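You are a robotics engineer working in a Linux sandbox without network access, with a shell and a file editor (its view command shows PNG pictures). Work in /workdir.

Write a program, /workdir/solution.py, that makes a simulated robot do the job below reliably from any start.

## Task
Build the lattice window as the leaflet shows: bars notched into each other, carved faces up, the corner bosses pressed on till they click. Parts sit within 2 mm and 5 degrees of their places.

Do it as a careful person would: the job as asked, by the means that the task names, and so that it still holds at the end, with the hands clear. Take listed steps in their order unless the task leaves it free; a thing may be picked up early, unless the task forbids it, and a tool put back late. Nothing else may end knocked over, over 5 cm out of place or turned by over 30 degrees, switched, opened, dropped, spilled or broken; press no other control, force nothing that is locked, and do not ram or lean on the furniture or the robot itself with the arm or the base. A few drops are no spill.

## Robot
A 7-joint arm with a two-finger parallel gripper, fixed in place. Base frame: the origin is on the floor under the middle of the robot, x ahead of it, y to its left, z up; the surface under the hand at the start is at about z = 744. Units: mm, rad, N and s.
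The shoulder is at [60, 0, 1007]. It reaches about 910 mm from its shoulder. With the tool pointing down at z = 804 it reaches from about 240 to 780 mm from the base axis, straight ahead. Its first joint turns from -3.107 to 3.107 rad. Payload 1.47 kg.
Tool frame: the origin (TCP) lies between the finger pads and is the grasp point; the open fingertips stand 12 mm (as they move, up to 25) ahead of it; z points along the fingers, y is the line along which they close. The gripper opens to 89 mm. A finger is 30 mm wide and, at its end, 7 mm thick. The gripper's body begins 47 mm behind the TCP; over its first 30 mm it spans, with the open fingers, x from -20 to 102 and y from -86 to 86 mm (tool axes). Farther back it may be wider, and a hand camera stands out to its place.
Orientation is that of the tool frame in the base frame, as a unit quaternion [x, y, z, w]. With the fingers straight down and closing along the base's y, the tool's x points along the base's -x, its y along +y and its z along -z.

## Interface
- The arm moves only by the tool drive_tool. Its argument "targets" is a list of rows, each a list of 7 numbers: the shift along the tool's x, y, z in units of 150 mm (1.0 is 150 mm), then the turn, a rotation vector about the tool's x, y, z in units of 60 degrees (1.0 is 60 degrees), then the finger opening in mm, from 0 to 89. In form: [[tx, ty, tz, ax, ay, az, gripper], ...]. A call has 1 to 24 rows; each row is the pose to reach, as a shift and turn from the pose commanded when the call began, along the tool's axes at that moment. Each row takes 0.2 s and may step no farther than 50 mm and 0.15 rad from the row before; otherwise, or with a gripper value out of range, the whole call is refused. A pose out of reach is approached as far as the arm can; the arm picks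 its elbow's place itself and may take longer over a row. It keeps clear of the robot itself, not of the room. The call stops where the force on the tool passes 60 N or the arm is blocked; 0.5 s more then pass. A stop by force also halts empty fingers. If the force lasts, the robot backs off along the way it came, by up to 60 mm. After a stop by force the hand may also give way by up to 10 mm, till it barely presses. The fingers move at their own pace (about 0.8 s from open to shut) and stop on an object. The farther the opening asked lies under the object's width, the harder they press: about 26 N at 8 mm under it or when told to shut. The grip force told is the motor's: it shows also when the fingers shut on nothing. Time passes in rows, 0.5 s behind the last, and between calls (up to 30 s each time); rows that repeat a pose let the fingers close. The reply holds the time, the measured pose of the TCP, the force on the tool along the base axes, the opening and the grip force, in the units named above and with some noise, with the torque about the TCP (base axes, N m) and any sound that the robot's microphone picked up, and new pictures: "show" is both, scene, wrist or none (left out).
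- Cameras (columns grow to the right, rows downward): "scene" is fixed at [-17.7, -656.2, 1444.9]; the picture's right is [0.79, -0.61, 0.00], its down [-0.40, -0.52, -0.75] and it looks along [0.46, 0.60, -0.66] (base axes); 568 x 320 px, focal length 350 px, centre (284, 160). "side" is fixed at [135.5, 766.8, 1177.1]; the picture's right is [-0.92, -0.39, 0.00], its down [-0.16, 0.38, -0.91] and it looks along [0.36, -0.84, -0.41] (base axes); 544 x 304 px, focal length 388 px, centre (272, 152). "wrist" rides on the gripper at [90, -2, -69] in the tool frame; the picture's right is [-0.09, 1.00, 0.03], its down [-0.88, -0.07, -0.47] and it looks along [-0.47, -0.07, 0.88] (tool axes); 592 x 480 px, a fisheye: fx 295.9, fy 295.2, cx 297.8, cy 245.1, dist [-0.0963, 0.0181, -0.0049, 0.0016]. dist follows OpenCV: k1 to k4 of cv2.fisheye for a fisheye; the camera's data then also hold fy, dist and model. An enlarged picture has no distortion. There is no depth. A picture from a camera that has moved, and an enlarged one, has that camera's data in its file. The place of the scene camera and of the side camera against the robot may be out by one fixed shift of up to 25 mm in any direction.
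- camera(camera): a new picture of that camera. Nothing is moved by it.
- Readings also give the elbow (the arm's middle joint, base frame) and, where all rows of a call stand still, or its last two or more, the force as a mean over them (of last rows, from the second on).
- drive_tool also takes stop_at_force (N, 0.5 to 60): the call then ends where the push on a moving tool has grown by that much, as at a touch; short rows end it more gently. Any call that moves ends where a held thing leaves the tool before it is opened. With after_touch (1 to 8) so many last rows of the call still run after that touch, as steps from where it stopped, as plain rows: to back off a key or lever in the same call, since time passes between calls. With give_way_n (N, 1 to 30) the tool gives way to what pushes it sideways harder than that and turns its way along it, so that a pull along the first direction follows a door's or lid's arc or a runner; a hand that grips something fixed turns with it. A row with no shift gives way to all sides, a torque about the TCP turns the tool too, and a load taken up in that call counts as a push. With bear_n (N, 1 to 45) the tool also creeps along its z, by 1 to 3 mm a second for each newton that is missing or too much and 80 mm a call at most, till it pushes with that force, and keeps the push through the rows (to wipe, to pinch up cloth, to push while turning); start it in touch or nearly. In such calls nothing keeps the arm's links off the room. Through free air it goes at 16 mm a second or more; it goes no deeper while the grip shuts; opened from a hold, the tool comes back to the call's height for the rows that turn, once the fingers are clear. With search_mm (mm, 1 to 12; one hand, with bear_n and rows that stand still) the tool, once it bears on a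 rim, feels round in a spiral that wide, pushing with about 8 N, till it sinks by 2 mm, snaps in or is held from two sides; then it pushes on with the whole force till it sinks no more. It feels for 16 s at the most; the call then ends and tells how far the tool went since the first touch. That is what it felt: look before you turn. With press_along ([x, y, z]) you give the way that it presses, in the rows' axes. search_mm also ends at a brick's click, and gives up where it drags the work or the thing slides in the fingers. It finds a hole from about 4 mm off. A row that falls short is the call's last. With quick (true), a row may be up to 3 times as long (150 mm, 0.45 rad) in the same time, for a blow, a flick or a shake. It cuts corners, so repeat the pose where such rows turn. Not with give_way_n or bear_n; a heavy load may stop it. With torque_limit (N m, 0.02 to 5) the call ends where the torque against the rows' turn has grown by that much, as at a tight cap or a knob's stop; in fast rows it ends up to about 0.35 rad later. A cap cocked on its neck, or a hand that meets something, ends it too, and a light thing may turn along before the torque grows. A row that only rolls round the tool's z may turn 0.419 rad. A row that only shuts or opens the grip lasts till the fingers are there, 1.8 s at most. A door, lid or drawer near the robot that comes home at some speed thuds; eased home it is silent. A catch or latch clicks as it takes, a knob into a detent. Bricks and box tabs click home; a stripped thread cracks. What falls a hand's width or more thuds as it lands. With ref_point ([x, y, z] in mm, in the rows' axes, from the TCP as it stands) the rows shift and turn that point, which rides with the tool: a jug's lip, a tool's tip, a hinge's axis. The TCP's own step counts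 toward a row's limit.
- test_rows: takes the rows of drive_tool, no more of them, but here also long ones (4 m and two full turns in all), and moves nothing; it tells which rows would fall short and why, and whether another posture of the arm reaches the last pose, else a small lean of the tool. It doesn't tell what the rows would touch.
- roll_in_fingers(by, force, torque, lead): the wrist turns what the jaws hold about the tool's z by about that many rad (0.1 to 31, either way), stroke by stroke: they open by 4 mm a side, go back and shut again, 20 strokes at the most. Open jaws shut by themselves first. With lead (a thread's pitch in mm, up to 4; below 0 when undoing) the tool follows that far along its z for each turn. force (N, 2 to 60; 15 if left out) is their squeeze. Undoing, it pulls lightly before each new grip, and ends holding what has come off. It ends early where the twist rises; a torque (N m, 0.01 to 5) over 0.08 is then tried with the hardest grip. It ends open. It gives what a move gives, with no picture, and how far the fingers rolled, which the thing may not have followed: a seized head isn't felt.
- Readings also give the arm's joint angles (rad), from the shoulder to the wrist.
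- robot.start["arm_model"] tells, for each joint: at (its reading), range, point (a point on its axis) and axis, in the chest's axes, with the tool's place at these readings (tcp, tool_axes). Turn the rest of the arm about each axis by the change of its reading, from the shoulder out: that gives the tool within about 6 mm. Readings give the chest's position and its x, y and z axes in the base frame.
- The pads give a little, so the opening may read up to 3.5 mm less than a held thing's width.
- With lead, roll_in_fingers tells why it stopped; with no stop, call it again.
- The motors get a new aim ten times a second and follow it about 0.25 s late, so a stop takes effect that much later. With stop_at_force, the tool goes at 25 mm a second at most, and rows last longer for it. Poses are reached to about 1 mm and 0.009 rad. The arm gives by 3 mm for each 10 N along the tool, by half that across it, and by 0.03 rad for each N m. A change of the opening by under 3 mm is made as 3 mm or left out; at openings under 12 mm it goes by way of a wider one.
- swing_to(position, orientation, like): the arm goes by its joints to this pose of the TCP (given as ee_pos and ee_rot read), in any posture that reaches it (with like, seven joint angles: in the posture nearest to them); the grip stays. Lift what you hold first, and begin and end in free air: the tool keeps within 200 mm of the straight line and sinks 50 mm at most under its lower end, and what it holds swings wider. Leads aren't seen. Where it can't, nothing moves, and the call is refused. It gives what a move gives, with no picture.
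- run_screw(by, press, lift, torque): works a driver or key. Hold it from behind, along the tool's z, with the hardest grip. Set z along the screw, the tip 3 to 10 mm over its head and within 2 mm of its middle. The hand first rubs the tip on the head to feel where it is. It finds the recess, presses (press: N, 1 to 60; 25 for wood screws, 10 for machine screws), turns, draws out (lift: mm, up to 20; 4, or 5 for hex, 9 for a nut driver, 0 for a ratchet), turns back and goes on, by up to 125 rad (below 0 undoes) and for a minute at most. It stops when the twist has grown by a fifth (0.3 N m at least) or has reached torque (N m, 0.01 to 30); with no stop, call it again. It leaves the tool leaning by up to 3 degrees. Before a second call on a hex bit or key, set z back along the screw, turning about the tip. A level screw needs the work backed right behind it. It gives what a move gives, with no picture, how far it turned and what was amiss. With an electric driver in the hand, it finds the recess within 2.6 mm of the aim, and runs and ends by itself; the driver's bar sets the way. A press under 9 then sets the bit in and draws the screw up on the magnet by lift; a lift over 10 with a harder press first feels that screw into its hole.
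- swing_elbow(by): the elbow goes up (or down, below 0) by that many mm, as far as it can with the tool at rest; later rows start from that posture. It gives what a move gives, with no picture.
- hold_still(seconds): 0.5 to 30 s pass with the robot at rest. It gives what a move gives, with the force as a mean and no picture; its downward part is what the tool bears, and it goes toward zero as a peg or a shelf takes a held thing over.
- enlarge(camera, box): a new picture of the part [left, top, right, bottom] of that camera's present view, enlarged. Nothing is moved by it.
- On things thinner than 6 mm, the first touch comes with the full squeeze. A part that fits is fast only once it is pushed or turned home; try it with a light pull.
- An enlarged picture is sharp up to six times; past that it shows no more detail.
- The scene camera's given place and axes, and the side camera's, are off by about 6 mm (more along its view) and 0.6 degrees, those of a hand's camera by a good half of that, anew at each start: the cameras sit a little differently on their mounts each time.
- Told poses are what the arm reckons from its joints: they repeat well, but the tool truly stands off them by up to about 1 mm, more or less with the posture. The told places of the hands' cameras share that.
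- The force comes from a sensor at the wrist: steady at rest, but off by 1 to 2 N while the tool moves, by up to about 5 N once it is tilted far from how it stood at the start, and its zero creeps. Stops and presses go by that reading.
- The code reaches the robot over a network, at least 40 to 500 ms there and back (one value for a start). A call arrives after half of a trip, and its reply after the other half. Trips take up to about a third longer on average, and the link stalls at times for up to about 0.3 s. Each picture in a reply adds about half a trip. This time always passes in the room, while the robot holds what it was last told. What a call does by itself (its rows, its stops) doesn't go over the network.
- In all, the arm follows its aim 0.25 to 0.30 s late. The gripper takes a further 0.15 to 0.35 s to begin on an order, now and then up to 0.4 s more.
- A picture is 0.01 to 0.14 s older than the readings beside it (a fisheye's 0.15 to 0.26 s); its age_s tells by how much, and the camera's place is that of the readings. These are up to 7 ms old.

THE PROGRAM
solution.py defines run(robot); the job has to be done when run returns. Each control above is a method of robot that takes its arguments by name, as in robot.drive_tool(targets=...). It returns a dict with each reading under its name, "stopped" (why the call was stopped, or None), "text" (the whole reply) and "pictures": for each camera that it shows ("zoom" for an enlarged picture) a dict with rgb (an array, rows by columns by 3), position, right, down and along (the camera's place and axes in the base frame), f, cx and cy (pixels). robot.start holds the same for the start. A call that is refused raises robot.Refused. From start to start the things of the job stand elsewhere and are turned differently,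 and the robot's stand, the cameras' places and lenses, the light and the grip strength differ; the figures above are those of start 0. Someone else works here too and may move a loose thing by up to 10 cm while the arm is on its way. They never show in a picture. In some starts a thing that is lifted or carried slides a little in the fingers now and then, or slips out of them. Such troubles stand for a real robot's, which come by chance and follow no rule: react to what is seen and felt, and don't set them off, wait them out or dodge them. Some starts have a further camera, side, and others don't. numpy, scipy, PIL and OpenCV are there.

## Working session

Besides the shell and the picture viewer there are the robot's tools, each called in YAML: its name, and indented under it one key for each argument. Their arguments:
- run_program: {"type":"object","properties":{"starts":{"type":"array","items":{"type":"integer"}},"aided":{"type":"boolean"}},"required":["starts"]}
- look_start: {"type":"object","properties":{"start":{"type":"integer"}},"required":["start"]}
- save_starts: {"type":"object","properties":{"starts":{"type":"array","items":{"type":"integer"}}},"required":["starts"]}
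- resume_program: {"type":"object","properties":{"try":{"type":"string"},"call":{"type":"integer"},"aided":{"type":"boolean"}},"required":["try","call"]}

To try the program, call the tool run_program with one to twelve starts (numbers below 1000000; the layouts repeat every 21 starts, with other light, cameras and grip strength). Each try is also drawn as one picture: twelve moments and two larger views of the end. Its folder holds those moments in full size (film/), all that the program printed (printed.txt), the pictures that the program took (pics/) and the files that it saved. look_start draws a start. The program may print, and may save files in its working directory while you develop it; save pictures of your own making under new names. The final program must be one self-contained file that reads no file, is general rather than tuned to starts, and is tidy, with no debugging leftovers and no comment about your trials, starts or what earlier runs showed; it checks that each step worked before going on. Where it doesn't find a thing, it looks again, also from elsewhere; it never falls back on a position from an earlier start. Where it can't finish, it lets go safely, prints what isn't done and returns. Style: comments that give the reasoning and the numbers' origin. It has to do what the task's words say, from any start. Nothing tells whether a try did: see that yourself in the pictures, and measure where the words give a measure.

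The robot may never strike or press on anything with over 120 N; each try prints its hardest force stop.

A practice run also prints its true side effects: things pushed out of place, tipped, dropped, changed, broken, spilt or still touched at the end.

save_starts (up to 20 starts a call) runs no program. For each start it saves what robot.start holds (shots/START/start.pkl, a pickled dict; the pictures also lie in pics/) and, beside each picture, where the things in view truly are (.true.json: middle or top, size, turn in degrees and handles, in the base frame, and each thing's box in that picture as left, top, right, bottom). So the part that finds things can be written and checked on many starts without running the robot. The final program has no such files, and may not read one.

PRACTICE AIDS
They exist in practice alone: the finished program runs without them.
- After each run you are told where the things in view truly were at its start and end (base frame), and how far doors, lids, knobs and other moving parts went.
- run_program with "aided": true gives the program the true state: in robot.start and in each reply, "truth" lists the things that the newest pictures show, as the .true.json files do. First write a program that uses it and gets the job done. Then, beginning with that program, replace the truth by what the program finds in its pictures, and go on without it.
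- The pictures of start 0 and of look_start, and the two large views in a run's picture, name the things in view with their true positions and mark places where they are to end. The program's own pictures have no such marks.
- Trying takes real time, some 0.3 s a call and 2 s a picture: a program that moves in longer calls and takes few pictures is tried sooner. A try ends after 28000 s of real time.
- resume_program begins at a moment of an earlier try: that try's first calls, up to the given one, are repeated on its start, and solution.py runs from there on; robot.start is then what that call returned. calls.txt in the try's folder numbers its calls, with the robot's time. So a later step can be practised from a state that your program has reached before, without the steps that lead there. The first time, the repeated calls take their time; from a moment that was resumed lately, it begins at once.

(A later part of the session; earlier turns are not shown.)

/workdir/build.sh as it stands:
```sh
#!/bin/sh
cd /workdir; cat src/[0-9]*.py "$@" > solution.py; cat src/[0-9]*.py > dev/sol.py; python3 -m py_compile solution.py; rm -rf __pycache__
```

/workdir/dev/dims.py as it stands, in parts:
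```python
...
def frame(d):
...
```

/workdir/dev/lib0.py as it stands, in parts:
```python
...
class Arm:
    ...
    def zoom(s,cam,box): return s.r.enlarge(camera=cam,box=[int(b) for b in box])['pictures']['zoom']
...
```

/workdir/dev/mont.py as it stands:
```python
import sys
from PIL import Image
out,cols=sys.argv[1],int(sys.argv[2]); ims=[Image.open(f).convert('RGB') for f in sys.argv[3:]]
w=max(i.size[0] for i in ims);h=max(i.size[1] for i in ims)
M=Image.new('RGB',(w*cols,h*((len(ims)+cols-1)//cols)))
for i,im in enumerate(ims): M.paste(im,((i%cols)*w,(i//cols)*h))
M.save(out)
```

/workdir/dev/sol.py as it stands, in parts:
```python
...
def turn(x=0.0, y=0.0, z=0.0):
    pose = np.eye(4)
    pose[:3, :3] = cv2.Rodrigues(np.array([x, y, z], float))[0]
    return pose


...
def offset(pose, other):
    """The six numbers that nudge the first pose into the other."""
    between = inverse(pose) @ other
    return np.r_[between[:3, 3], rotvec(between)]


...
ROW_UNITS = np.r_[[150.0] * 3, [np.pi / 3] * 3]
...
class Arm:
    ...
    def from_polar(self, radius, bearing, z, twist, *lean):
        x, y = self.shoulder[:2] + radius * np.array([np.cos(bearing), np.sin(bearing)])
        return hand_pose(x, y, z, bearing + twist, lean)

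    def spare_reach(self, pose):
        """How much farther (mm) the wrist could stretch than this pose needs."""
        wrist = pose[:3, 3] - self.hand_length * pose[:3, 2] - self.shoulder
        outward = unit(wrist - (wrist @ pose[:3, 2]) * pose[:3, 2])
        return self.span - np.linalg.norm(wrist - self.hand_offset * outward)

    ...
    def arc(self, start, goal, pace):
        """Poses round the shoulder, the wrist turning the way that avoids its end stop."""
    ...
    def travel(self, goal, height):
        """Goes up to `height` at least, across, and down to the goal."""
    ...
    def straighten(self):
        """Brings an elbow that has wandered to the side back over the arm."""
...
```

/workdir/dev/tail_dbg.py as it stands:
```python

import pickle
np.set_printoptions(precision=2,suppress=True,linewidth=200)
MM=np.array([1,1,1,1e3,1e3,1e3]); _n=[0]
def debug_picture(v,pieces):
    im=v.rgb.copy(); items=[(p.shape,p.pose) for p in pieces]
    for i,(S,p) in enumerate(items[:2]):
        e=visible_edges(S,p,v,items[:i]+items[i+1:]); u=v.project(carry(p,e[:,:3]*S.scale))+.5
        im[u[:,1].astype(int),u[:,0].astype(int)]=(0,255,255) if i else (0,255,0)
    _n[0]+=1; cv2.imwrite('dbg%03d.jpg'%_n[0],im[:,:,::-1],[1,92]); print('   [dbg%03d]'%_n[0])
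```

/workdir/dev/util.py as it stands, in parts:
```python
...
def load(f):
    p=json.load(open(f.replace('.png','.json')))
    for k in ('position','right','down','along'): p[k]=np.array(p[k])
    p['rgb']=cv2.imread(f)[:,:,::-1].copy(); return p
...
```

```bash
cd /workdir; grep -E "^(calib|touch|missing|pick|  hover|   home|  first|  insert|  check|SETBACK|heard|wrist_force|straighten|  grip|  down s)" runs/010_start6/printed.txt | sed -E 's/ +/ /g; s/dict_keys.*\)//; s/^(pick [a-z ]*)\[[^]]*\]( [0-9.]*).*/\1\2/; s/(insert.*of [0-9.]*) \[[^]]*\]/\1/' | cut -c1-130 | tr '\n' '|' | sed 's/|pick/\npick/g'
```

```text
calibrated [451.68 39.9 730.91] -1.480100071454426 0.9660837769423912 [-3.26 -1. -3.21 0. 0. -0.01] [0.05 0.08 0.1 ]|touch -0.21045595847283494 [0.5 0. 0.2]|straighten [ 0.52 -0.8 -1.03 1.97 -0.75 1.52 0.6 ]|missing [] 17
pick dark bar  0.75| grip 9.5 9.660837769423912 20.1 [ 0.7 0. -0.2]| hover [ 0.16 0.37 -0.46 35.47 -18.79 6.18] 0.84 frame [-0.12 -0.52 0.02 2.12 0.02 0.35] 0.84 9.5| home 3 0.14| insert True left 0.42 of 15.5 [-0.2 -0.1 1.5] [0.11 0.14 0. ]| check [ 0.43 -0.39 -0.2 -15.98 -0.42 -5.72] 0.89 199.9
pick dark bar  0.78| grip 9.5 9.660837769423912 20.0 [ 0.6 -0.3 0.3]| hover [-0.49 0.5 0.2 18.18 0.58 5.7 ] 0.84 frame [ 0.29 0.26 -0.03 -0.33 -1.13 -2.39] 0.79 9.5| home 4 0.28| insert True left 0.3 of 15.5 [-0.2 -0.1 0.1] [-0.03 0.08 -0.01]| check [-0.61 -0.49 -0.13 -2.07 -4.89 1.08] 0.85 228.0
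pick dark bar  0.78| grip 9.5 9.660837769423912 19.9 [ 0.8 0.4 -0.3]| hover [-0.2 0.65 0.28 10.05 2.59 2.26] 0.85 frame [ 0.32 0.11 -0.3 -0.86 -1.64 -0.09] 0.84 9.5| home 2 0.28| insert True left 14.41 of 15.5 [-0.3 -0.1 0. ] [-0.03 0.07 -0.02]| hover [-0.01 -0.25 -0.06 12.59 -0.66 4.13] 0.84 frame [-0.16 0.28 0.11 -0.21 -0.61 0.82] 0.81 9.5| home 11 0.42| insert True left 0.54 of 15.5 [-0.3 -0.2 0.4] [0.02 0.09 0. ]| check [ 0.62 -0.05 0.01 -7.81 -4.11 2.3 ] 0.86 271.6
pick dark bar  0.79| grip 9.5 9.660837769423912 19.9 [ 0.2 0.3 -0.1]| hover [ -0.06 0.47 -0.31 21.67 -15.75 -0.3 ] 0.87 frame [-0.23 -0.25 0.28 -1.31 1.82 -0.98] 0.85 9.5| home 7 0.41| insert True left 0.35 of 15.5 [ 0.1 -0.1 0.6] [0.03 0.1 0.01]| check [ 0.27 -0.21 -0.27 -14.64 -2.2 -2.02] 0.89 305.9
pick pale bar  0.99| grip 9.5 9.660837769423912 20.0 [ 0.5 0.3 -0.3]| hover [-0.32 -0.2 -0.19 9.34 9.92 5.62] 0.96 frame [ 0.1 0.51 -0.01 -0.9 -1.54 0.03] 0.84 9.5| home 6 0.37| first 5.94| insert True left 5.84 of 15.5 [0. 0. 1.1] [-0.03 0.07 -0.02]| check [ 0.16 -0.07 0.05 7.11 3.33 -0.94] 0.97 341.8
pick pale bar  0.96| grip 9.5 9.660837769423912 20.1 [ 0.4 0.1 -0.4]| hover [ 0.15 0.12 0.21 -9.62 -6.93 0.89] 0.96 frame [-0.07 0.06 -0.11 0.6 4.26 0.69] 0.9 9.5| home 2 0.26| first 7.09| insert True left 7.09 of 15.5 [0.1 0.2 0.6] [-0.05 0.04 0. ]| check [ 0.2 0.04 0.11 -8.49 -3.96 -0.72] 0.96 370.0
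pick pale bar  0.97| grip 9.5 9.660837769423912 20.2 [0.3 0.3 0. ]| hover [ 0.1 0.12 0.27 -10.69 -10.92 1.41] 0.97 frame [-0.02 -0.27 -0.23 0.75 -1.79 -0.99] 0.91 9.5| home 2 0.28| first 6.54| insert True left 6.54 of 15.5 [-0.2 -0.3 0.6] [-0.01 0.01 -0.01]| check [ 0.48 0.18 0.37 -4.57 -2.75 -0.92] 0.94 398.1
pick pale bar  0.97| grip 9.5 9.660837769423912 19.1 [ 0. 0.5 -0.1]| hover [ -0.01 0.13 0.23 -10.63 -8.73 4.32] 0.96 frame [-0.02 0.11 0.21 -1.82 1.76 0.86] 0.95 9.5| home 7 0.41| first 7.4| insert True left 7.4 of 15.5 [-0.3 -0.3 0.9] [-0.08 0.03 -0.04]| check [ 0.42 0.01 0.09 -8.8 -4.16 0.24] 0.95 430.7
pick crest  0.75| grip 46.4 46.37202129323478 17.6 [ 0.2 0.3 -0.1]| hover [ 0.56 0.53 0.06 45.83 4.43 11.07] 0.79 frame [ 0.48 0.06 -0.51 1.3 -0.31 0.38] 0.88 46.4| home 1 0.26| insert False left 0.15 of 9.7 [-0.2 -0.3 0.9] [ 0.01 0. -0.01]| check [-0.21 0.16 -1.02 19.13 -7.76 -7.84] 0.82 456.7
pick side moulding  0.93| grip 23.2 23.18601064661739 19.1 [0. 0. 0.2]| hover [ -0.2 0.09 -0.01 -10.89 -4.24 -1.45] 0.91 frame [-0.73 -0.22 0.22 0.43 2.55 1.45] 0.89 23.2| home 2 0.19| first 16.93| insert False left 0.03 of 19.3 [ 0.2 -0.3 0.5] [-0.06 0.05 -0.02]| check [ 0.1 0.62 -0.03 -8.14 -1.8 2.1 ] 0.94 486.1
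pick side moulding  0.92| grip 23.2 23.18601064661739 17.5 [0. 0.5 0.5]| hover [ 0.39 -0.14 0.63 17.11 2.73 4.48] 0.9 frame [-0.04 -0.42 0.09 0.67 -2.27 -1.26] 0.99 23.2| home 9 0.46| insert True left 0.41 of 19.3 [-0.3 0. 0.4] [-0.02 -0.01 -0.01]| check [-0.68 0.42 0.41 6.78 2.77 -2.41] 0.92 521.7
pick cross moulding  0.97| grip 23.2 23.18601064661739 18.0 [-0.1 0.1 -0.7]| hover [-0.23 -0.25 -0.21 3.07 12.5 7.33] 0.85 frame [-0.23 0.21 0.36 1.35 -1.2 0.92] 0.98 23.2| home 1 0.18| first 6.42| insert True left 2.92 of 13.5 [-0.3 -0.1 -0.1] [-0.03 -0.01 -0.02]| check [-0.47 0.65 0.11 15.19 3.17 2.15] 0.96 552.8
pick cross moulding  0.97| grip 23.2 23.18601064661739 18.1 [-0.1 -0.2 -0.5]| hover [-0.58 -0.3 0.42 10.04 13.16 1.22] 0.86 frame [ 0.35 0.21 -0.12 -1.71 -1.05 -0.93] 0.83 23.2| home 0 0.21| first 1.38| insert False left 0.18 of 13.5 [ 0.4 -0.7 2.7] [ 0.28 0.02 -0.06]| check [-0.32 -0.32 0.7 -1.77 9.5 -0.27] 0.94 584.3
pick boss  1.0| grip 20.9 21.118591363960668 16.7 [ 0.1 0.2 -1.1]| hover [-1.55 0.21 -0.01 0.79 3.52 -0. ] 0.82 frame [-0.43 0.42 0.04 0.18 1.69 0.63] 0.87 20.9| home 1 0.26| insert True left 0.09 of 7.7 [ 0. 0.1 -2.3] [ 0.02 0.04 -0.01]|wrist_force: [-0.3, 0.2, 1.3]| check [-1.33 1.46 -5.46 0.16 -5.93 -0. ] 0.7 619.6
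pick boss  1.0| grip 21.3 21.118591363960668 18.8 [ 0.4 0.4 -0.1]| hover [-1.58 0.28 -0. 1.12 2.58 0. ] 0.87 frame [ 0.52 0.75 -0.3 -0.44 -1.05 0.27] 0.91 21.3| home 3 0.25| insert True left 5.63 of 7.7 [-0.2 -0.2 -0.1] [ 0.01 0.02 -0.01]| hover [-0.06 -0.03 -0. -0.96 1.82 -0. ] 0.65 frame [-0.32 0.24 -0.09 -0.83 -0.87 0.02] 0.88 21.3| home 6 0.32| insert True left 6.37 of 7.7 [ 0. -0.1 0. ] [ 0. 0.03 -0.01]| hover [-0.04 0. -0.03 -1.02 3.17 -0. ] 0.65 frame [-0.16 0.06 0.05 0.03 -0.4 -0.11] 0.87 21.3| home 0 0.23| insert True left 6.45 of 7.7 [ 0. -0.3 0. ] [ 0.02 0.05 -0.02]| hover [-0.02 -0.03 -0.01 -0.74 2.38 0. ] 0.76 frame [-0.07 -0.08 -0.03 -0.82 -0.5 -0.39] 0.88 21.3| home 0 0.17| insert True left 5.86 of 7.7 [ 0.1 -0.2 0.2] [ 0.03 0.03 -0.01]|wrist_force: [-0.4, 0.7, 1.2]|heard: snap| check [-0.74 -2.22 1.31 2.73 5.94 -0. ] 0.55 678.8
pick boss  0.97| grip 20.9 21.118591363960668 17.7 [ 0.6 0. -0.4]| hover [-1.46 0.23 -0.02 1.63 3.44 0. ] 0.82 frame [ 0.24 1.3 -0.71 0.16 0.34 6.44] 0.09 20.9| home 1 0.27| insert True left 5.84 of 7.7 [0. 0.2 0.2] [ 0.02 0.01 -0.02]| hover [-0.07 -0. -0.05 1.02 6.07 -0.01] 0.82 frame [-1.29 0.21 -2.67 -0.59 -0.24 6.57] 0.1 20.9| home 5 0.37| first 3.91| insert True left 3.91 of 7.7 [-2. 0.6 -0.2] [ 0. 0.01 -0.01]|wrist_force: [-11.1, -3.7, 37.9]| check [-0.72 1.85 1.98 -0.3 -6.01 -0.01] 0.73 727.0
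pick boss  1.0| grip 20.9 21.118591363960668 18.6 [ 0.7 0.2 -0.5]| hover [-1.19 0.23 0.01 0.48 2.67 0. ] 0.73 frame [-0.29 1.17 2.94 2.83 -1.78 -9.32] 0.83 20.9| home 13 0.88| first 5.18| insert False left 1.38 of 7.7 [-0.1 -1.2 5.9] [0. 0.11 0. ]|wrist_force: [-10.5, 0.3, 35.8]|heard: snap  [-0.01 4.18 -1.12 -0.01 -0.01 -0. ]| check [ 0.43 -0.22 1.02 -4.53 20.57 0. ] 0.97 779.6|
```

View /workdir/runs/010_start6/film.png

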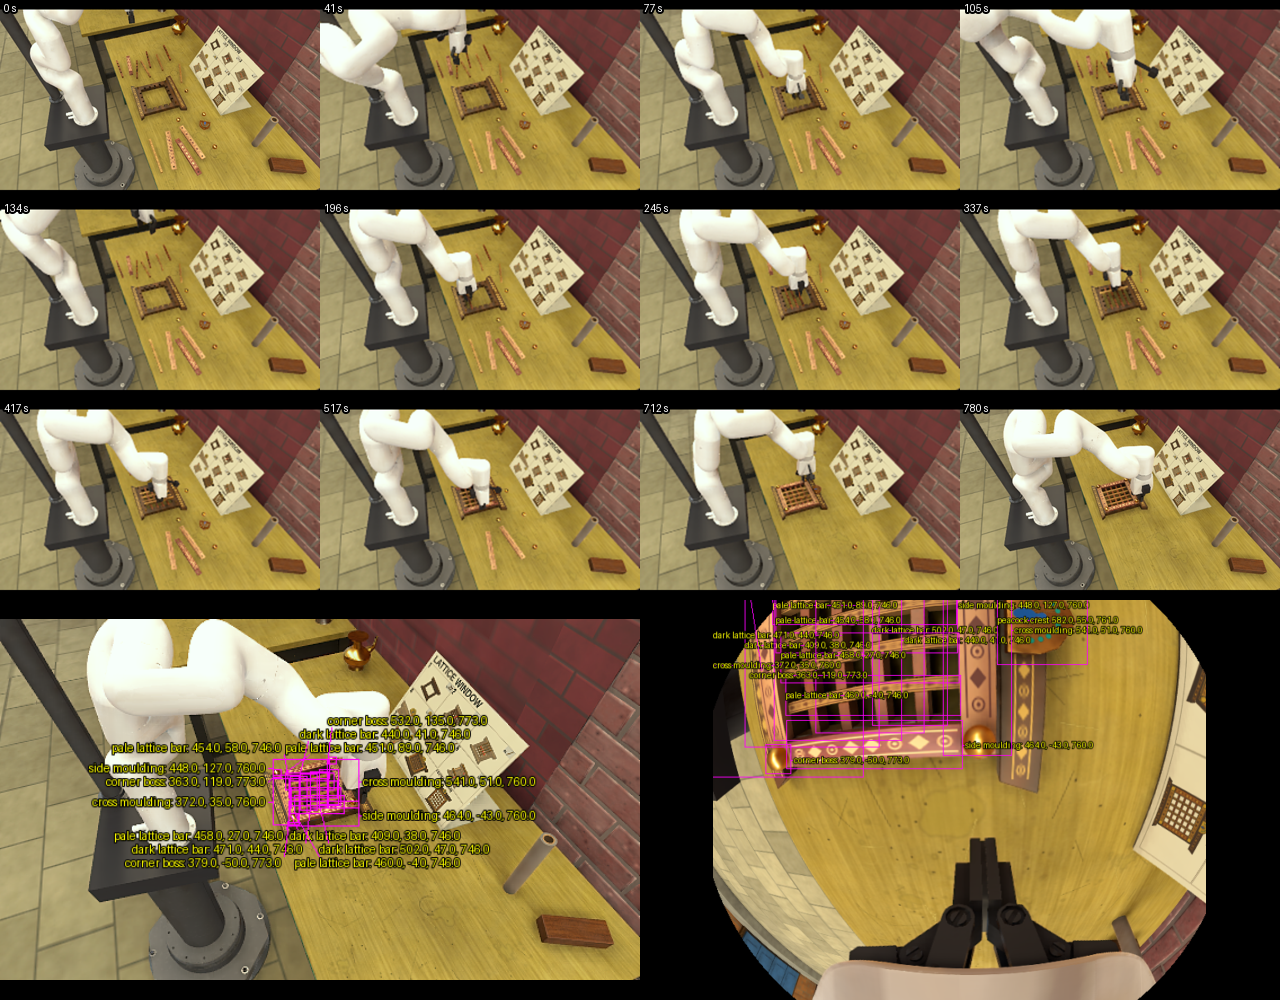

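```bash
cd /workdir
cat > dev/show.sh <<'E'
#!/bin/sh
grep -E "^(calib|touch|missing|pick|  hover|   home|  first|  insert|  check|SETBACK|heard|wrist_force|straighten|  down s)" $1/printed.txt | sed -E 's/ +/ /g; s/dict_keys.*\)//; s/^(pick [a-z ]*)\[[^]]*\]( [0-9.]*).*/\1\2/; s/(insert.*of [0-9.]*) \[.*/\1/; s/frame \[[^]]*\]/fr/' | cut -c1-130 | tr '\n' '|' | sed 's/|pick/\npick/g'
E
chmod +x dev/show.sh; dev/show.sh runs/010_start0; echo; grep -A1 straighten runs/010_start6/printed.txt; grep -i -c "snap" runs/010_start6/calls.txt; tail -5 runs/010_start6/calls.txt | cut -c1-200; cd runs/010_start6;  python3 ../../dev/mont.py /tmp/m.png 3 dbg028.jpg dbg029.jpg dbg018.jpg
```

```text
calibrated [469.96 -65.87 743.97] -1.6295721665198866 0.984238877971027 [ 3.17 -1.58 -1.36 -0. -0. -0. ] [0.07 0.03 0.08]|touch 0.22846234537246346 [-0.3 0.1 0.1]|missing ['dark bar'] 16
pick dark bar  0.86| hover [ 0.05 0.02 -0.14 1.19 -0.37 -3.79] 0.9 fr 0.85 10.0| home 8 0.31| insert True left 13.82 of 15.7| hover [ 0. -0.02 0.01 -1.22 -1.5 -0.78] 0.89 fr 0.89 10.0| home 11 0.42| insert False left -0.13 of 15.7| check [-0.3 -0.11 -0.4 -2.92 -2.04 3.24] 0.89 207.3
pick dark bar  0.92| hover [-0.21 -0.41 -0.51 -1.8 -5.49 6.98] 0.92 fr 0.8 10.0| home 0 0.24| insert True left 13.68 of 15.7| hover [-0.01 -0.01 0.14 -3.87 2.95 -0.38] 0.96 fr 0.83 10.0| home 8 0.33| first 13.12| insert False left -0.58 of 15.7| check [-0.12 0.33 -0.46 -2.82 -1.13 -0.4 ] 0.89 251.5
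pick dark bar  0.77| hover [ 0.02 0.38 -0.13 8.92 6.56 5.06] 0.96 fr 0.9 10.0| home 8 0.42| insert True left 14.22 of 15.7| hover [-0.02 0.05 0.29 -2.38 -4.9 1.71] 0.9 fr 0.91 10.0| home 5 0.31| insert True left 15.16 of 15.7| hover [ 0.02 -0.06 -0.32 -2.35 5.29 -0.8 ] 0.95 fr 0.91 10.0| home 3 0.29| first 13.47| insert True left 12.37 of 15.7| check [ 0.02 0.15 -0.3 16.04 5.13 1.76] 0.87 300.9
pick pale bar  1.0| hover [ 0.14 -0.01 -0.16 3.3 -8.27 0.7 ] 0.98 fr 0.92 10.0| home 1 0.13| first 5.8| insert True left 5.8 of 15.7| check [-0.08 0.49 -0.29 5.12 -1.05 -0.15] 1.0 329.7
pick pale bar  0.99| hover [ 0.25 -0.1 0.13 2.07 -7.52 1.01] 0.98 fr 0.94 10.0| home 7 0.38| first 13.45| insert True left 6.95 of 15.7| check [ 0.45 0.5 -0.1 2.01 -1.65 -2.89] 1.0 362.5
pick pale bar  0.99|SETBACK stopped in row 7: the held thing left the tool; the commanded pose is now the measured one t: 374.3|wrist_force: [0.2, 0.1, -0.1]
pick pale bar  0.99| hover [ 0.21 -0.11 0.11 0.56 -6.47 -1.55] 0.98 fr 0.92 10.0| home 1 0.15| first 6.71| insert True left 6.71 of 15.7| check [ 0.21 0.5 -0.33 -0.42 -0.98 3.35] 1.0 399.2
pick crest  0.89| hover [ 0.62 0.98 -0.03 40.06 -5.95 10.47] 0.82 fr 0.86 46.8| home 3 0.25| insert True left 7.9 of 9.8| hover [ 0.04 0.2 0.04 12.64 0.67 6.1 ] 0.85 fr 0.87 46.8| home 12 0.3| insert True left 9.97 of 9.8| hover [-0.18 -0.05 0.09 -1.31 3.59 -4.01] 0.85 fr 0.87 46.8| home 6 0.19| first 4.56| insert False left 0.36 of 9.8| check [ 0.34 -0.42 -2.34 7.51 -10.35 1.92] 0.93 454.2
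pick side moulding  0.85| hover [-0.04 0.25 0.32 15.46 3.17 -0. ] 0.93 fr 0.96 23.6| home 8 0.37| insert False left 0.09 of 19.7| check [-0.29 -0.6 -0.09 -7.09 -3.8 4.23] 0.95 490.1
pick side moulding  0.9| hover [-0.08 0.14 0.01 2.29 7.96 -1.05] 0.93 fr 0.99 23.6| home 9 0.35| insert True left 0.11 of 19.7| check [-0.5 0.18 0.35 -2.33 -2.79 4.19] 0.98 525.0
pick cross moulding  1.0| hover [-0.11 0.12 -0.14 1.56 9.09 -3.01] 0.99 fr 0.99 23.6| home 5 0.34| first 5.1| insert True left 3.8 of 13.8| check [ 0.24 -0.29 -0.17 4.99 1.06 -1.73] 0.98 555.0
pick cross moulding  1.0| hover [-0.27 0.1 0.13 -6.51 10.21 -2.86] 0.95 fr 0.89 23.6| home 5 0.37| insert True left 0.48 of 13.8| check [-0.02 -0.67 -0.08 0.34 2.23 0.49] 0.98 582.7
pick boss  1.0| hover [-0.73 -0.06 -0.03 0.05 4.93 -0. ] 0.91 fr 0.99 20.8| home 1 0.21| first 5.23| insert True left 1.33 of 7.9|wrist_force: [-0.7, 0.1, 1.8]|heard: snap| check [ 0.5 0.51 1.2 3.66 -23.78 0.01] 0.85 622.8
pick boss  0.97| hover [-0.64 -0.08 -0.03 -0.21 4.83 0. ] 0.79 fr 0.97 21.6| home 0 0.19| first 1.32| insert False left 1.22 of 7.9|wrist_force: [-2.5, 1.6, 6.3]|heard: snap| check [ 0.37 0.15 1.23 10.73 -1.88 -0.02] 0.91 658.2
pick boss  0.97|SETBACK stopped in row 19: the held thing left the tool; the commanded pose is now the measured one t: 673.9|wrist_force: [0.4, -0.1, 0.2]
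pick boss  0.97| hover [-1.16 -0.1 -0.02 -0.35 2.93 -0. ] 0.92 fr 0.95 21.2| home 0 0.23| first 1.25| insert False left 1.15 of 7.9|wrist_force: [-14.9, 4.5, 33.6]|heard: snap  [-0.2 1.45 -0.57 -0. -0. -0. ]| check [ 0.41 0.25 1.58 -14.32 -8.05 -0.14] 0.92 705.8|
straighten [ 0.52 -0.8  -1.03  1.97 -0.75  1.52  0.6 ]
  -> [-0.55 -0.28 -0.39  2.02 -0.12  1.24  0.11]
0
518 776.2 s drive_tool
519 777.3 s drive_tool
520 778.5 s drive_tool
521 779.6 s hold_still
522 779.8 s enlarge
```

View /tmp/m.png

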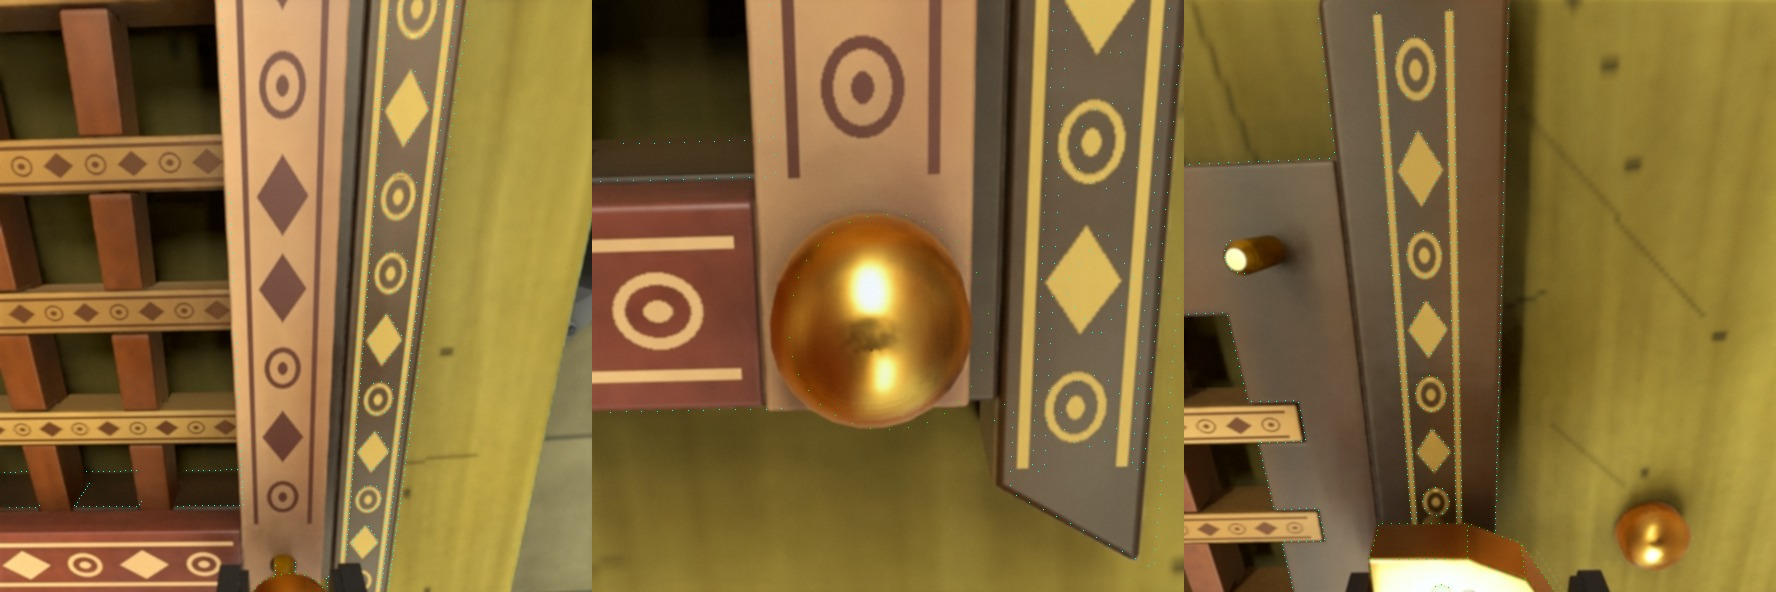

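```bash
cd /workdir
grep "  spot" runs/010_start0/printed.txt | grep bar | cut -c1-150; grep "  spot" runs/010_start6/printed.txt | awk '{print $(NF-1),$NF}' | tr '\n' ' '; python3 - <<'E'
import pickle,numpy as np
st=pickle.load(open('/workdir/shots/6/start.pkl','rb')); print(list(st)); print(st['arm_model'])
E
```

```text
  spot pale bar [ 445.31 -178.39] 0.58 -> dark bar [ 449.49 -181.14  752.29] [0.2 0.1]
  spot pale bar [617.22 -33.46] 0.56 -> pale bar [614.78 -72.96 752.34] [0.21 0.12]
  spot pale bar [440.14 250.1 ] 0.71 -> pale bar [440.2  249.62 751.75] [0.19 0.17]
  spot pale bar [474.14 233.1 ] 0.64 -> pale bar [474.31 233.33 752.15] [0.57 0.95]
  spot pale bar [618.64 -23.6 ] 0.61 -> dark bar [618.18 -55.76 752.02] [0.21 0.11]
  spot pale bar [559.14  98.8 ] 0.59 -> dark bar [556.77 102.52 752.69] [0.39 0.15]
  spot pale bar [507.26 264.24] 0.74 -> pale bar [507.01 263.44 751.91] [0.49 0.99]
  spot pale bar [378.06 269.34] 0.7 -> pale bar [379.72 276.69 751.97] [0.22 0.14]
  spot pale bar [430.76 254.04] 0.67 -> pale bar [431.96 256.35 751.79] [0.52 0.99]
  spot pale bar [661.96 226.84] 0.59 -> pale bar [661.69 227.21 752.03] [0.47 0.99]
  spot pale bar [553.16 116.34] 0.55 -> dark bar [555.4  114.2  751.87] [0.27 0.16]
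  spot dark bar [551.46 303.34] 0.52 -> dark bar [550.96 303.83 752.3 ] [0.79 0.12]
  spot dark bar [369.2  271.37] 0.49 -> dark bar [370.05 273.54 752.34] [0.84 0.22]
  spot dark bar [744.92 233.16] 0.46 -> dark bar [745.57 233.52 751.74] [0.8  0.13]
[0.44 0.92] [0.24 0.89] [0.11 0.97] [0.97 0.27] [0.11 0.08] [0.1 0.05] 737.93] [0.42] 737.95] [0.36] ] [0.35] [0.18 0.06] [0.09 0.08] [0.18 0.05] 737.99] [0.78] 737.53] [0.83] [0.06 0.14] 737.84] [0.78] [0.21 0.07] [0.08 0.05] 737.79] [0.72] 737.96] [0.18] [0.41 0.95] [0.42 0.96] 1. ] [0.94 0.27] [0.27 0.08] [0.28 0.11] [0.72 0.13] [0.14 0.11] [0.13 0.13] [0.75 0.09] 0.1 ] 0.1 ] 737.94] [0.26] 737.92] [0.19] 737.93] [0.25] 737.97] [0.28] 737.98] [0.47] 737.59] [0.97] 737.97] [0.15] ['stopped', 'text', 't', 'ee_pos', 'ee_rot', 'wrist_force', 'moment', 'opening', 'grasp_force', 'joint angles', 'elbow', 'chest position', 'chest axes', 'pictures', 'arm_model']
{'at': [0.83828, 0.04416, 0.0075, 1.71409, -0.00017, 1.38352, -2.29581], 'range': [[-3.05433, 3.05433], [-2.02458, 2.05949], [-3.05433, 3.05433], [-0.05236, 3.15905], [-3.05433, 3.05433], [-1.65806, 3.10669], [-3.05433, 3.05433]], 'point': [[60.0, 0.0, 0.0], [60.0, 0.0, 0.0], [68.7, 9.6, 292.7], [103.4, 48.9, 290.4], [336.2, 311.5, 302.7], [336.2, 311.5, 302.7], [386.6, 368.4, 205.7]], 'axis': [[0.0, 0.0, 1.0], [-0.7435, 0.6688, 0.0], [0.0295, 0.0328, 0.999], [-0.7485, 0.6632, 0.0003], [0.6515, 0.7354, -0.1863], [-0.7485, 0.6631, 0.0001], [-0.0001, 0.0, -1.0]], 'slides': [False, False, False, False, False, False, False], 'tcp': [386.5, 368.4, 55.9], 'tool_axes': [[-1.0, 0.0, 0.0001], [0.0, 1.0, 0.0], [-0.0001, 0.0, -1.0]]}
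```

```bash
cd /workdir; grep -l -i "fall short\|would\|reached" runs/*/printed.txt; grep -h -i "fall short\|would\|reached" runs/*/printed.txt | cut -c1-300 | sort | uniq | head -8
cat > dev/tail2.py <<'E'
def run(robot):
    arm=Arm(robot)
    arm.travel(arm.from_polar(450,0.5,1000,0,0,0),1000); arm.straighten()
    def pose(r,z,tw,pitch,b=0.5):
        return arm.from_polar(r,b,z,tw,0,0)@turn(y=pitch)
    seen=set()
    for z,pitches in ((775,(-0.8,-0.4,0,0.4,0.8,1.05)),(910,(-1.57,-1.2,-0.8,0.8,1.2,1.57))):
      for pitch in pitches:
        line=''
        for r in (260,350,450,550,650):
          for tw in (0,0.8,1.6,2.2,2.7):
            g=pose(r,z,tw,pitch); path=arm.arc(arm.aim,g,40); path=path[::-3][::-1]
            rows=[[*map(float,offset(arm.aim,p)/ROW_UNITS),89.] for p in path]
            try: rep=robot.test_rows(targets=rows)
            except robot.Refused as e: print(e); continue
            k=''.join(c for c in rep['text'] if c.isalpha())[:60]
            if k not in seen: seen.add(k); print('NEW',len(seen),{a:b for a,b in rep.items()})
            pickle.dump((z,pitch,r,tw,arm.spare_reach(g),rep),open('reps.pkl','ab'))
    print(' '*1500)
E
./build.sh dev/tail_dbg.py dev/tail2.py
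```

```text
(no output)
```

run_program:
  starts: [6]

```text
start 6: the program ran to its end; ended at 44 s after 302 calls; force stops 0; side effects: none; picture: runs/011_start6/film.png
truly, at the start (base frame, mm): dark lattice bar middle [271.0, 336.0, 739.0], turned 98.0 degrees; pale lattice bar middle [373.0, -299.0, 739.0], turned -83.0 degrees; dark lattice bar middle [381.0, 306.0, 739.0], turned -99.0 degrees; pale lattice bar middle [436.0, 297.0, 739.0], turned -79.0 degrees; dark lattice bar middle [615.0, 431.0, 739.0], turned 92.0 degrees; pale lattice bar middle [541.0, 341.0, 739.0], turned -89.0 degrees; dark lattice bar middle [472.0, 387.0, 739.0], turned -91.0 degrees; pale lattice bar middle [647.0, 206.0, 739.0], turned -102.0 degrees; side moulding middle [339.0, 364.0, 737.0], turned 90.0 degrees; cross moulding middle [449.0, -287.0, 737.0], turned -96.0 degrees; side moulding middle [517.0, -334.0, 737.0], turned 105.0 degrees; cross moulding middle [558.0, -272.0, 737.0], turned -75.0 degrees; peacock crest middle [652.0, -200.0, 738.0], turned 153.0 degrees; corner boss middle [676.0, -131.0, 738.0], turned 64.0 degrees; corner boss middle [532.0, -134.0, 738.0], turned -166.0 degrees; corner boss middle [637.0, 52.0, 738.0], turned -69.0 degrees
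truly, at the end (base frame, mm): dark lattice bar middle [271.0, 336.0, 739.0], turned 98.0 degrees; pale lattice bar middle [373.0, -299.0, 739.0], turned -83.0 degrees; dark lattice bar middle [381.0, 306.0, 739.0], turned -99.0 degrees; pale lattice bar middle [436.0, 297.0, 739.0], turned -79.0 degrees; dark lattice bar middle [615.0, 431.0, 739.0], turned 92.0 degrees; pale lattice bar middle [541.0, 341.0, 739.0], turned -89.0 degrees; dark lattice bar middle [472.0, 387.0, 739.0], turned -91.0 degrees; pale lattice bar middle [647.0, 206.0, 739.0], turned -102.0 degrees; side moulding middle [339.0, 364.0, 737.0], turned 90.0 degrees; cross moulding middle [449.0, -287.0, 737.0], turned -96.0 degrees; side moulding middle [517.0, -334.0, 737.0], turned 105.0 degrees; cross moulding middle [558.0, -272.0, 737.0], turned -75.0 degrees; peacock crest middle [652.0, -200.0, 738.0], turned 153.0 degrees; corner boss middle [676.0, -131.0, 738.0], turned 64.0 degrees; corner boss middle [532.0, -134.0, 738.0], turned -166.0 degrees; corner boss middle [637.0, 52.0, 738.0], turned -69.0 degrees
ow 3: the arm would meet the robot's body; short by 34.0 mm and 0.087 rad; no clear posture reaches the last pose from here; it does with the tool turned by [0.157, 0.087, 0.192] rad about the base axes)", 'would fall short': "row 3 (row 3: the arm would meet the robot's body; short by 34.0 mm and 0.087 rad; no clear posture reaches the last pose from here; it does with the tool turned by [0.157, 0.087, 0.192] rad about the base axes)", 'pictures': {}}
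NEW 4 {'stopped': None, 'text': 'would fall short: row 8, 9, 10, 11 (row 8: joint 4 at its end (1 is at the shoulder); short by 11.0 mm and 0.14 rad; no clear posture reaches the last pose from here; it does with the tool turned by [0.0, 0.0, -0.262] rad about the base axes)', 'would fall short': 'row 8, 9, 10, 11 (row 8: joint 4 at its end (1 is at the shoulder); short by 11.0 mm and 0.14 rad; no clear posture reaches the last pose from here; it does with the tool turned by [0.0, 0.0, -0.262] rad about the base axes)', 'pictures': {}}
```

```bash
cd /workdir; grep "^NEW [12]" runs/011_start6/printed.txt | cut -c1-330; python3 - <<'E'
import pickle,re
f=open('runs/011_start6/reps.pkl','rb'); R=[]
while True:
    try: R.append(pickle.load(f))
    except EOFError: break
last=None
for i,(z,p,r,tw,sp,rep) in enumerate(R):
    if (z,p)!=last: print(); print(z,'%5.2f'%p,end=' '); last=(z,p)
    t=rep['text']; m=re.search(r'joint (\d) at',t)
    c='.' if 'row ' not in str(rep.get('would fall short')) else (m.group(1) if m else 'B' if 'body' in t else 'R')
    print(('|' if tw==0 else '')+c+('-' if sp<0 else ' '),end='')
E
```

```text
NEW 1 {'stopped': None, 'text': 'every row is in reach', 'every row is in reach': '', 'pictures': {}}
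NEW 2 {'stopped': None, 'text': 'would fall short: row 3 (row 3: the arm is stretched; short by 22.0 mm and 0.07 rad; no clear posture reaches the last pose from here; it does with the tool turned by [0.401, -0.209, -0.262] rad about the base axes)', 'would fall short': 'row 3 (row 3: the arm is stretched; short by 22.0 mm and 0

775 -0.80 |. . . . . |. . . . . |. . . . . |R-. . . . |R-R-. . . 
775 -0.40 |. . . . . |. . . . . |. . . . . |. . . . . |R-. . . . 
775  0.00 |. . . . . |. . . . . |. . . . . |. . . . . |. . . . . 
775  0.40 |. . . . . |. . . . . |. . . . . |. . . . . |. . . . R-
775  0.80 |B . . . . |. . . . . |. . . . . |. . . . R-|. . . R-R-
775  1.05 |B . . . . |B . . . . |. . . . . |. . . . R-|. . . R-R-
910 -1.57 |. . . . 4 |. . . . . |R-. . . . |R-R-. . . |R-R-. . . 
910 -1.20 |. . . . 4 |. . . . . |R-. . . . |R-R-. . . |R-R-. . . 
910 -0.80 |. . . . 4 |. . . . . |. . . . . |R-. . . . |R-R-. . . 
910  0.80 |4 . . . . |. . . . . |. . . . . |. . . . R-|. . . R-R-
910  1.20 |4 . . . . |. . . . . |. . . . . |. . . R-R-|. . . R-R-
910  1.57 |B . . . . |5 . . . . |. . . . R-|. . . R-R-|. . . R-R-
```

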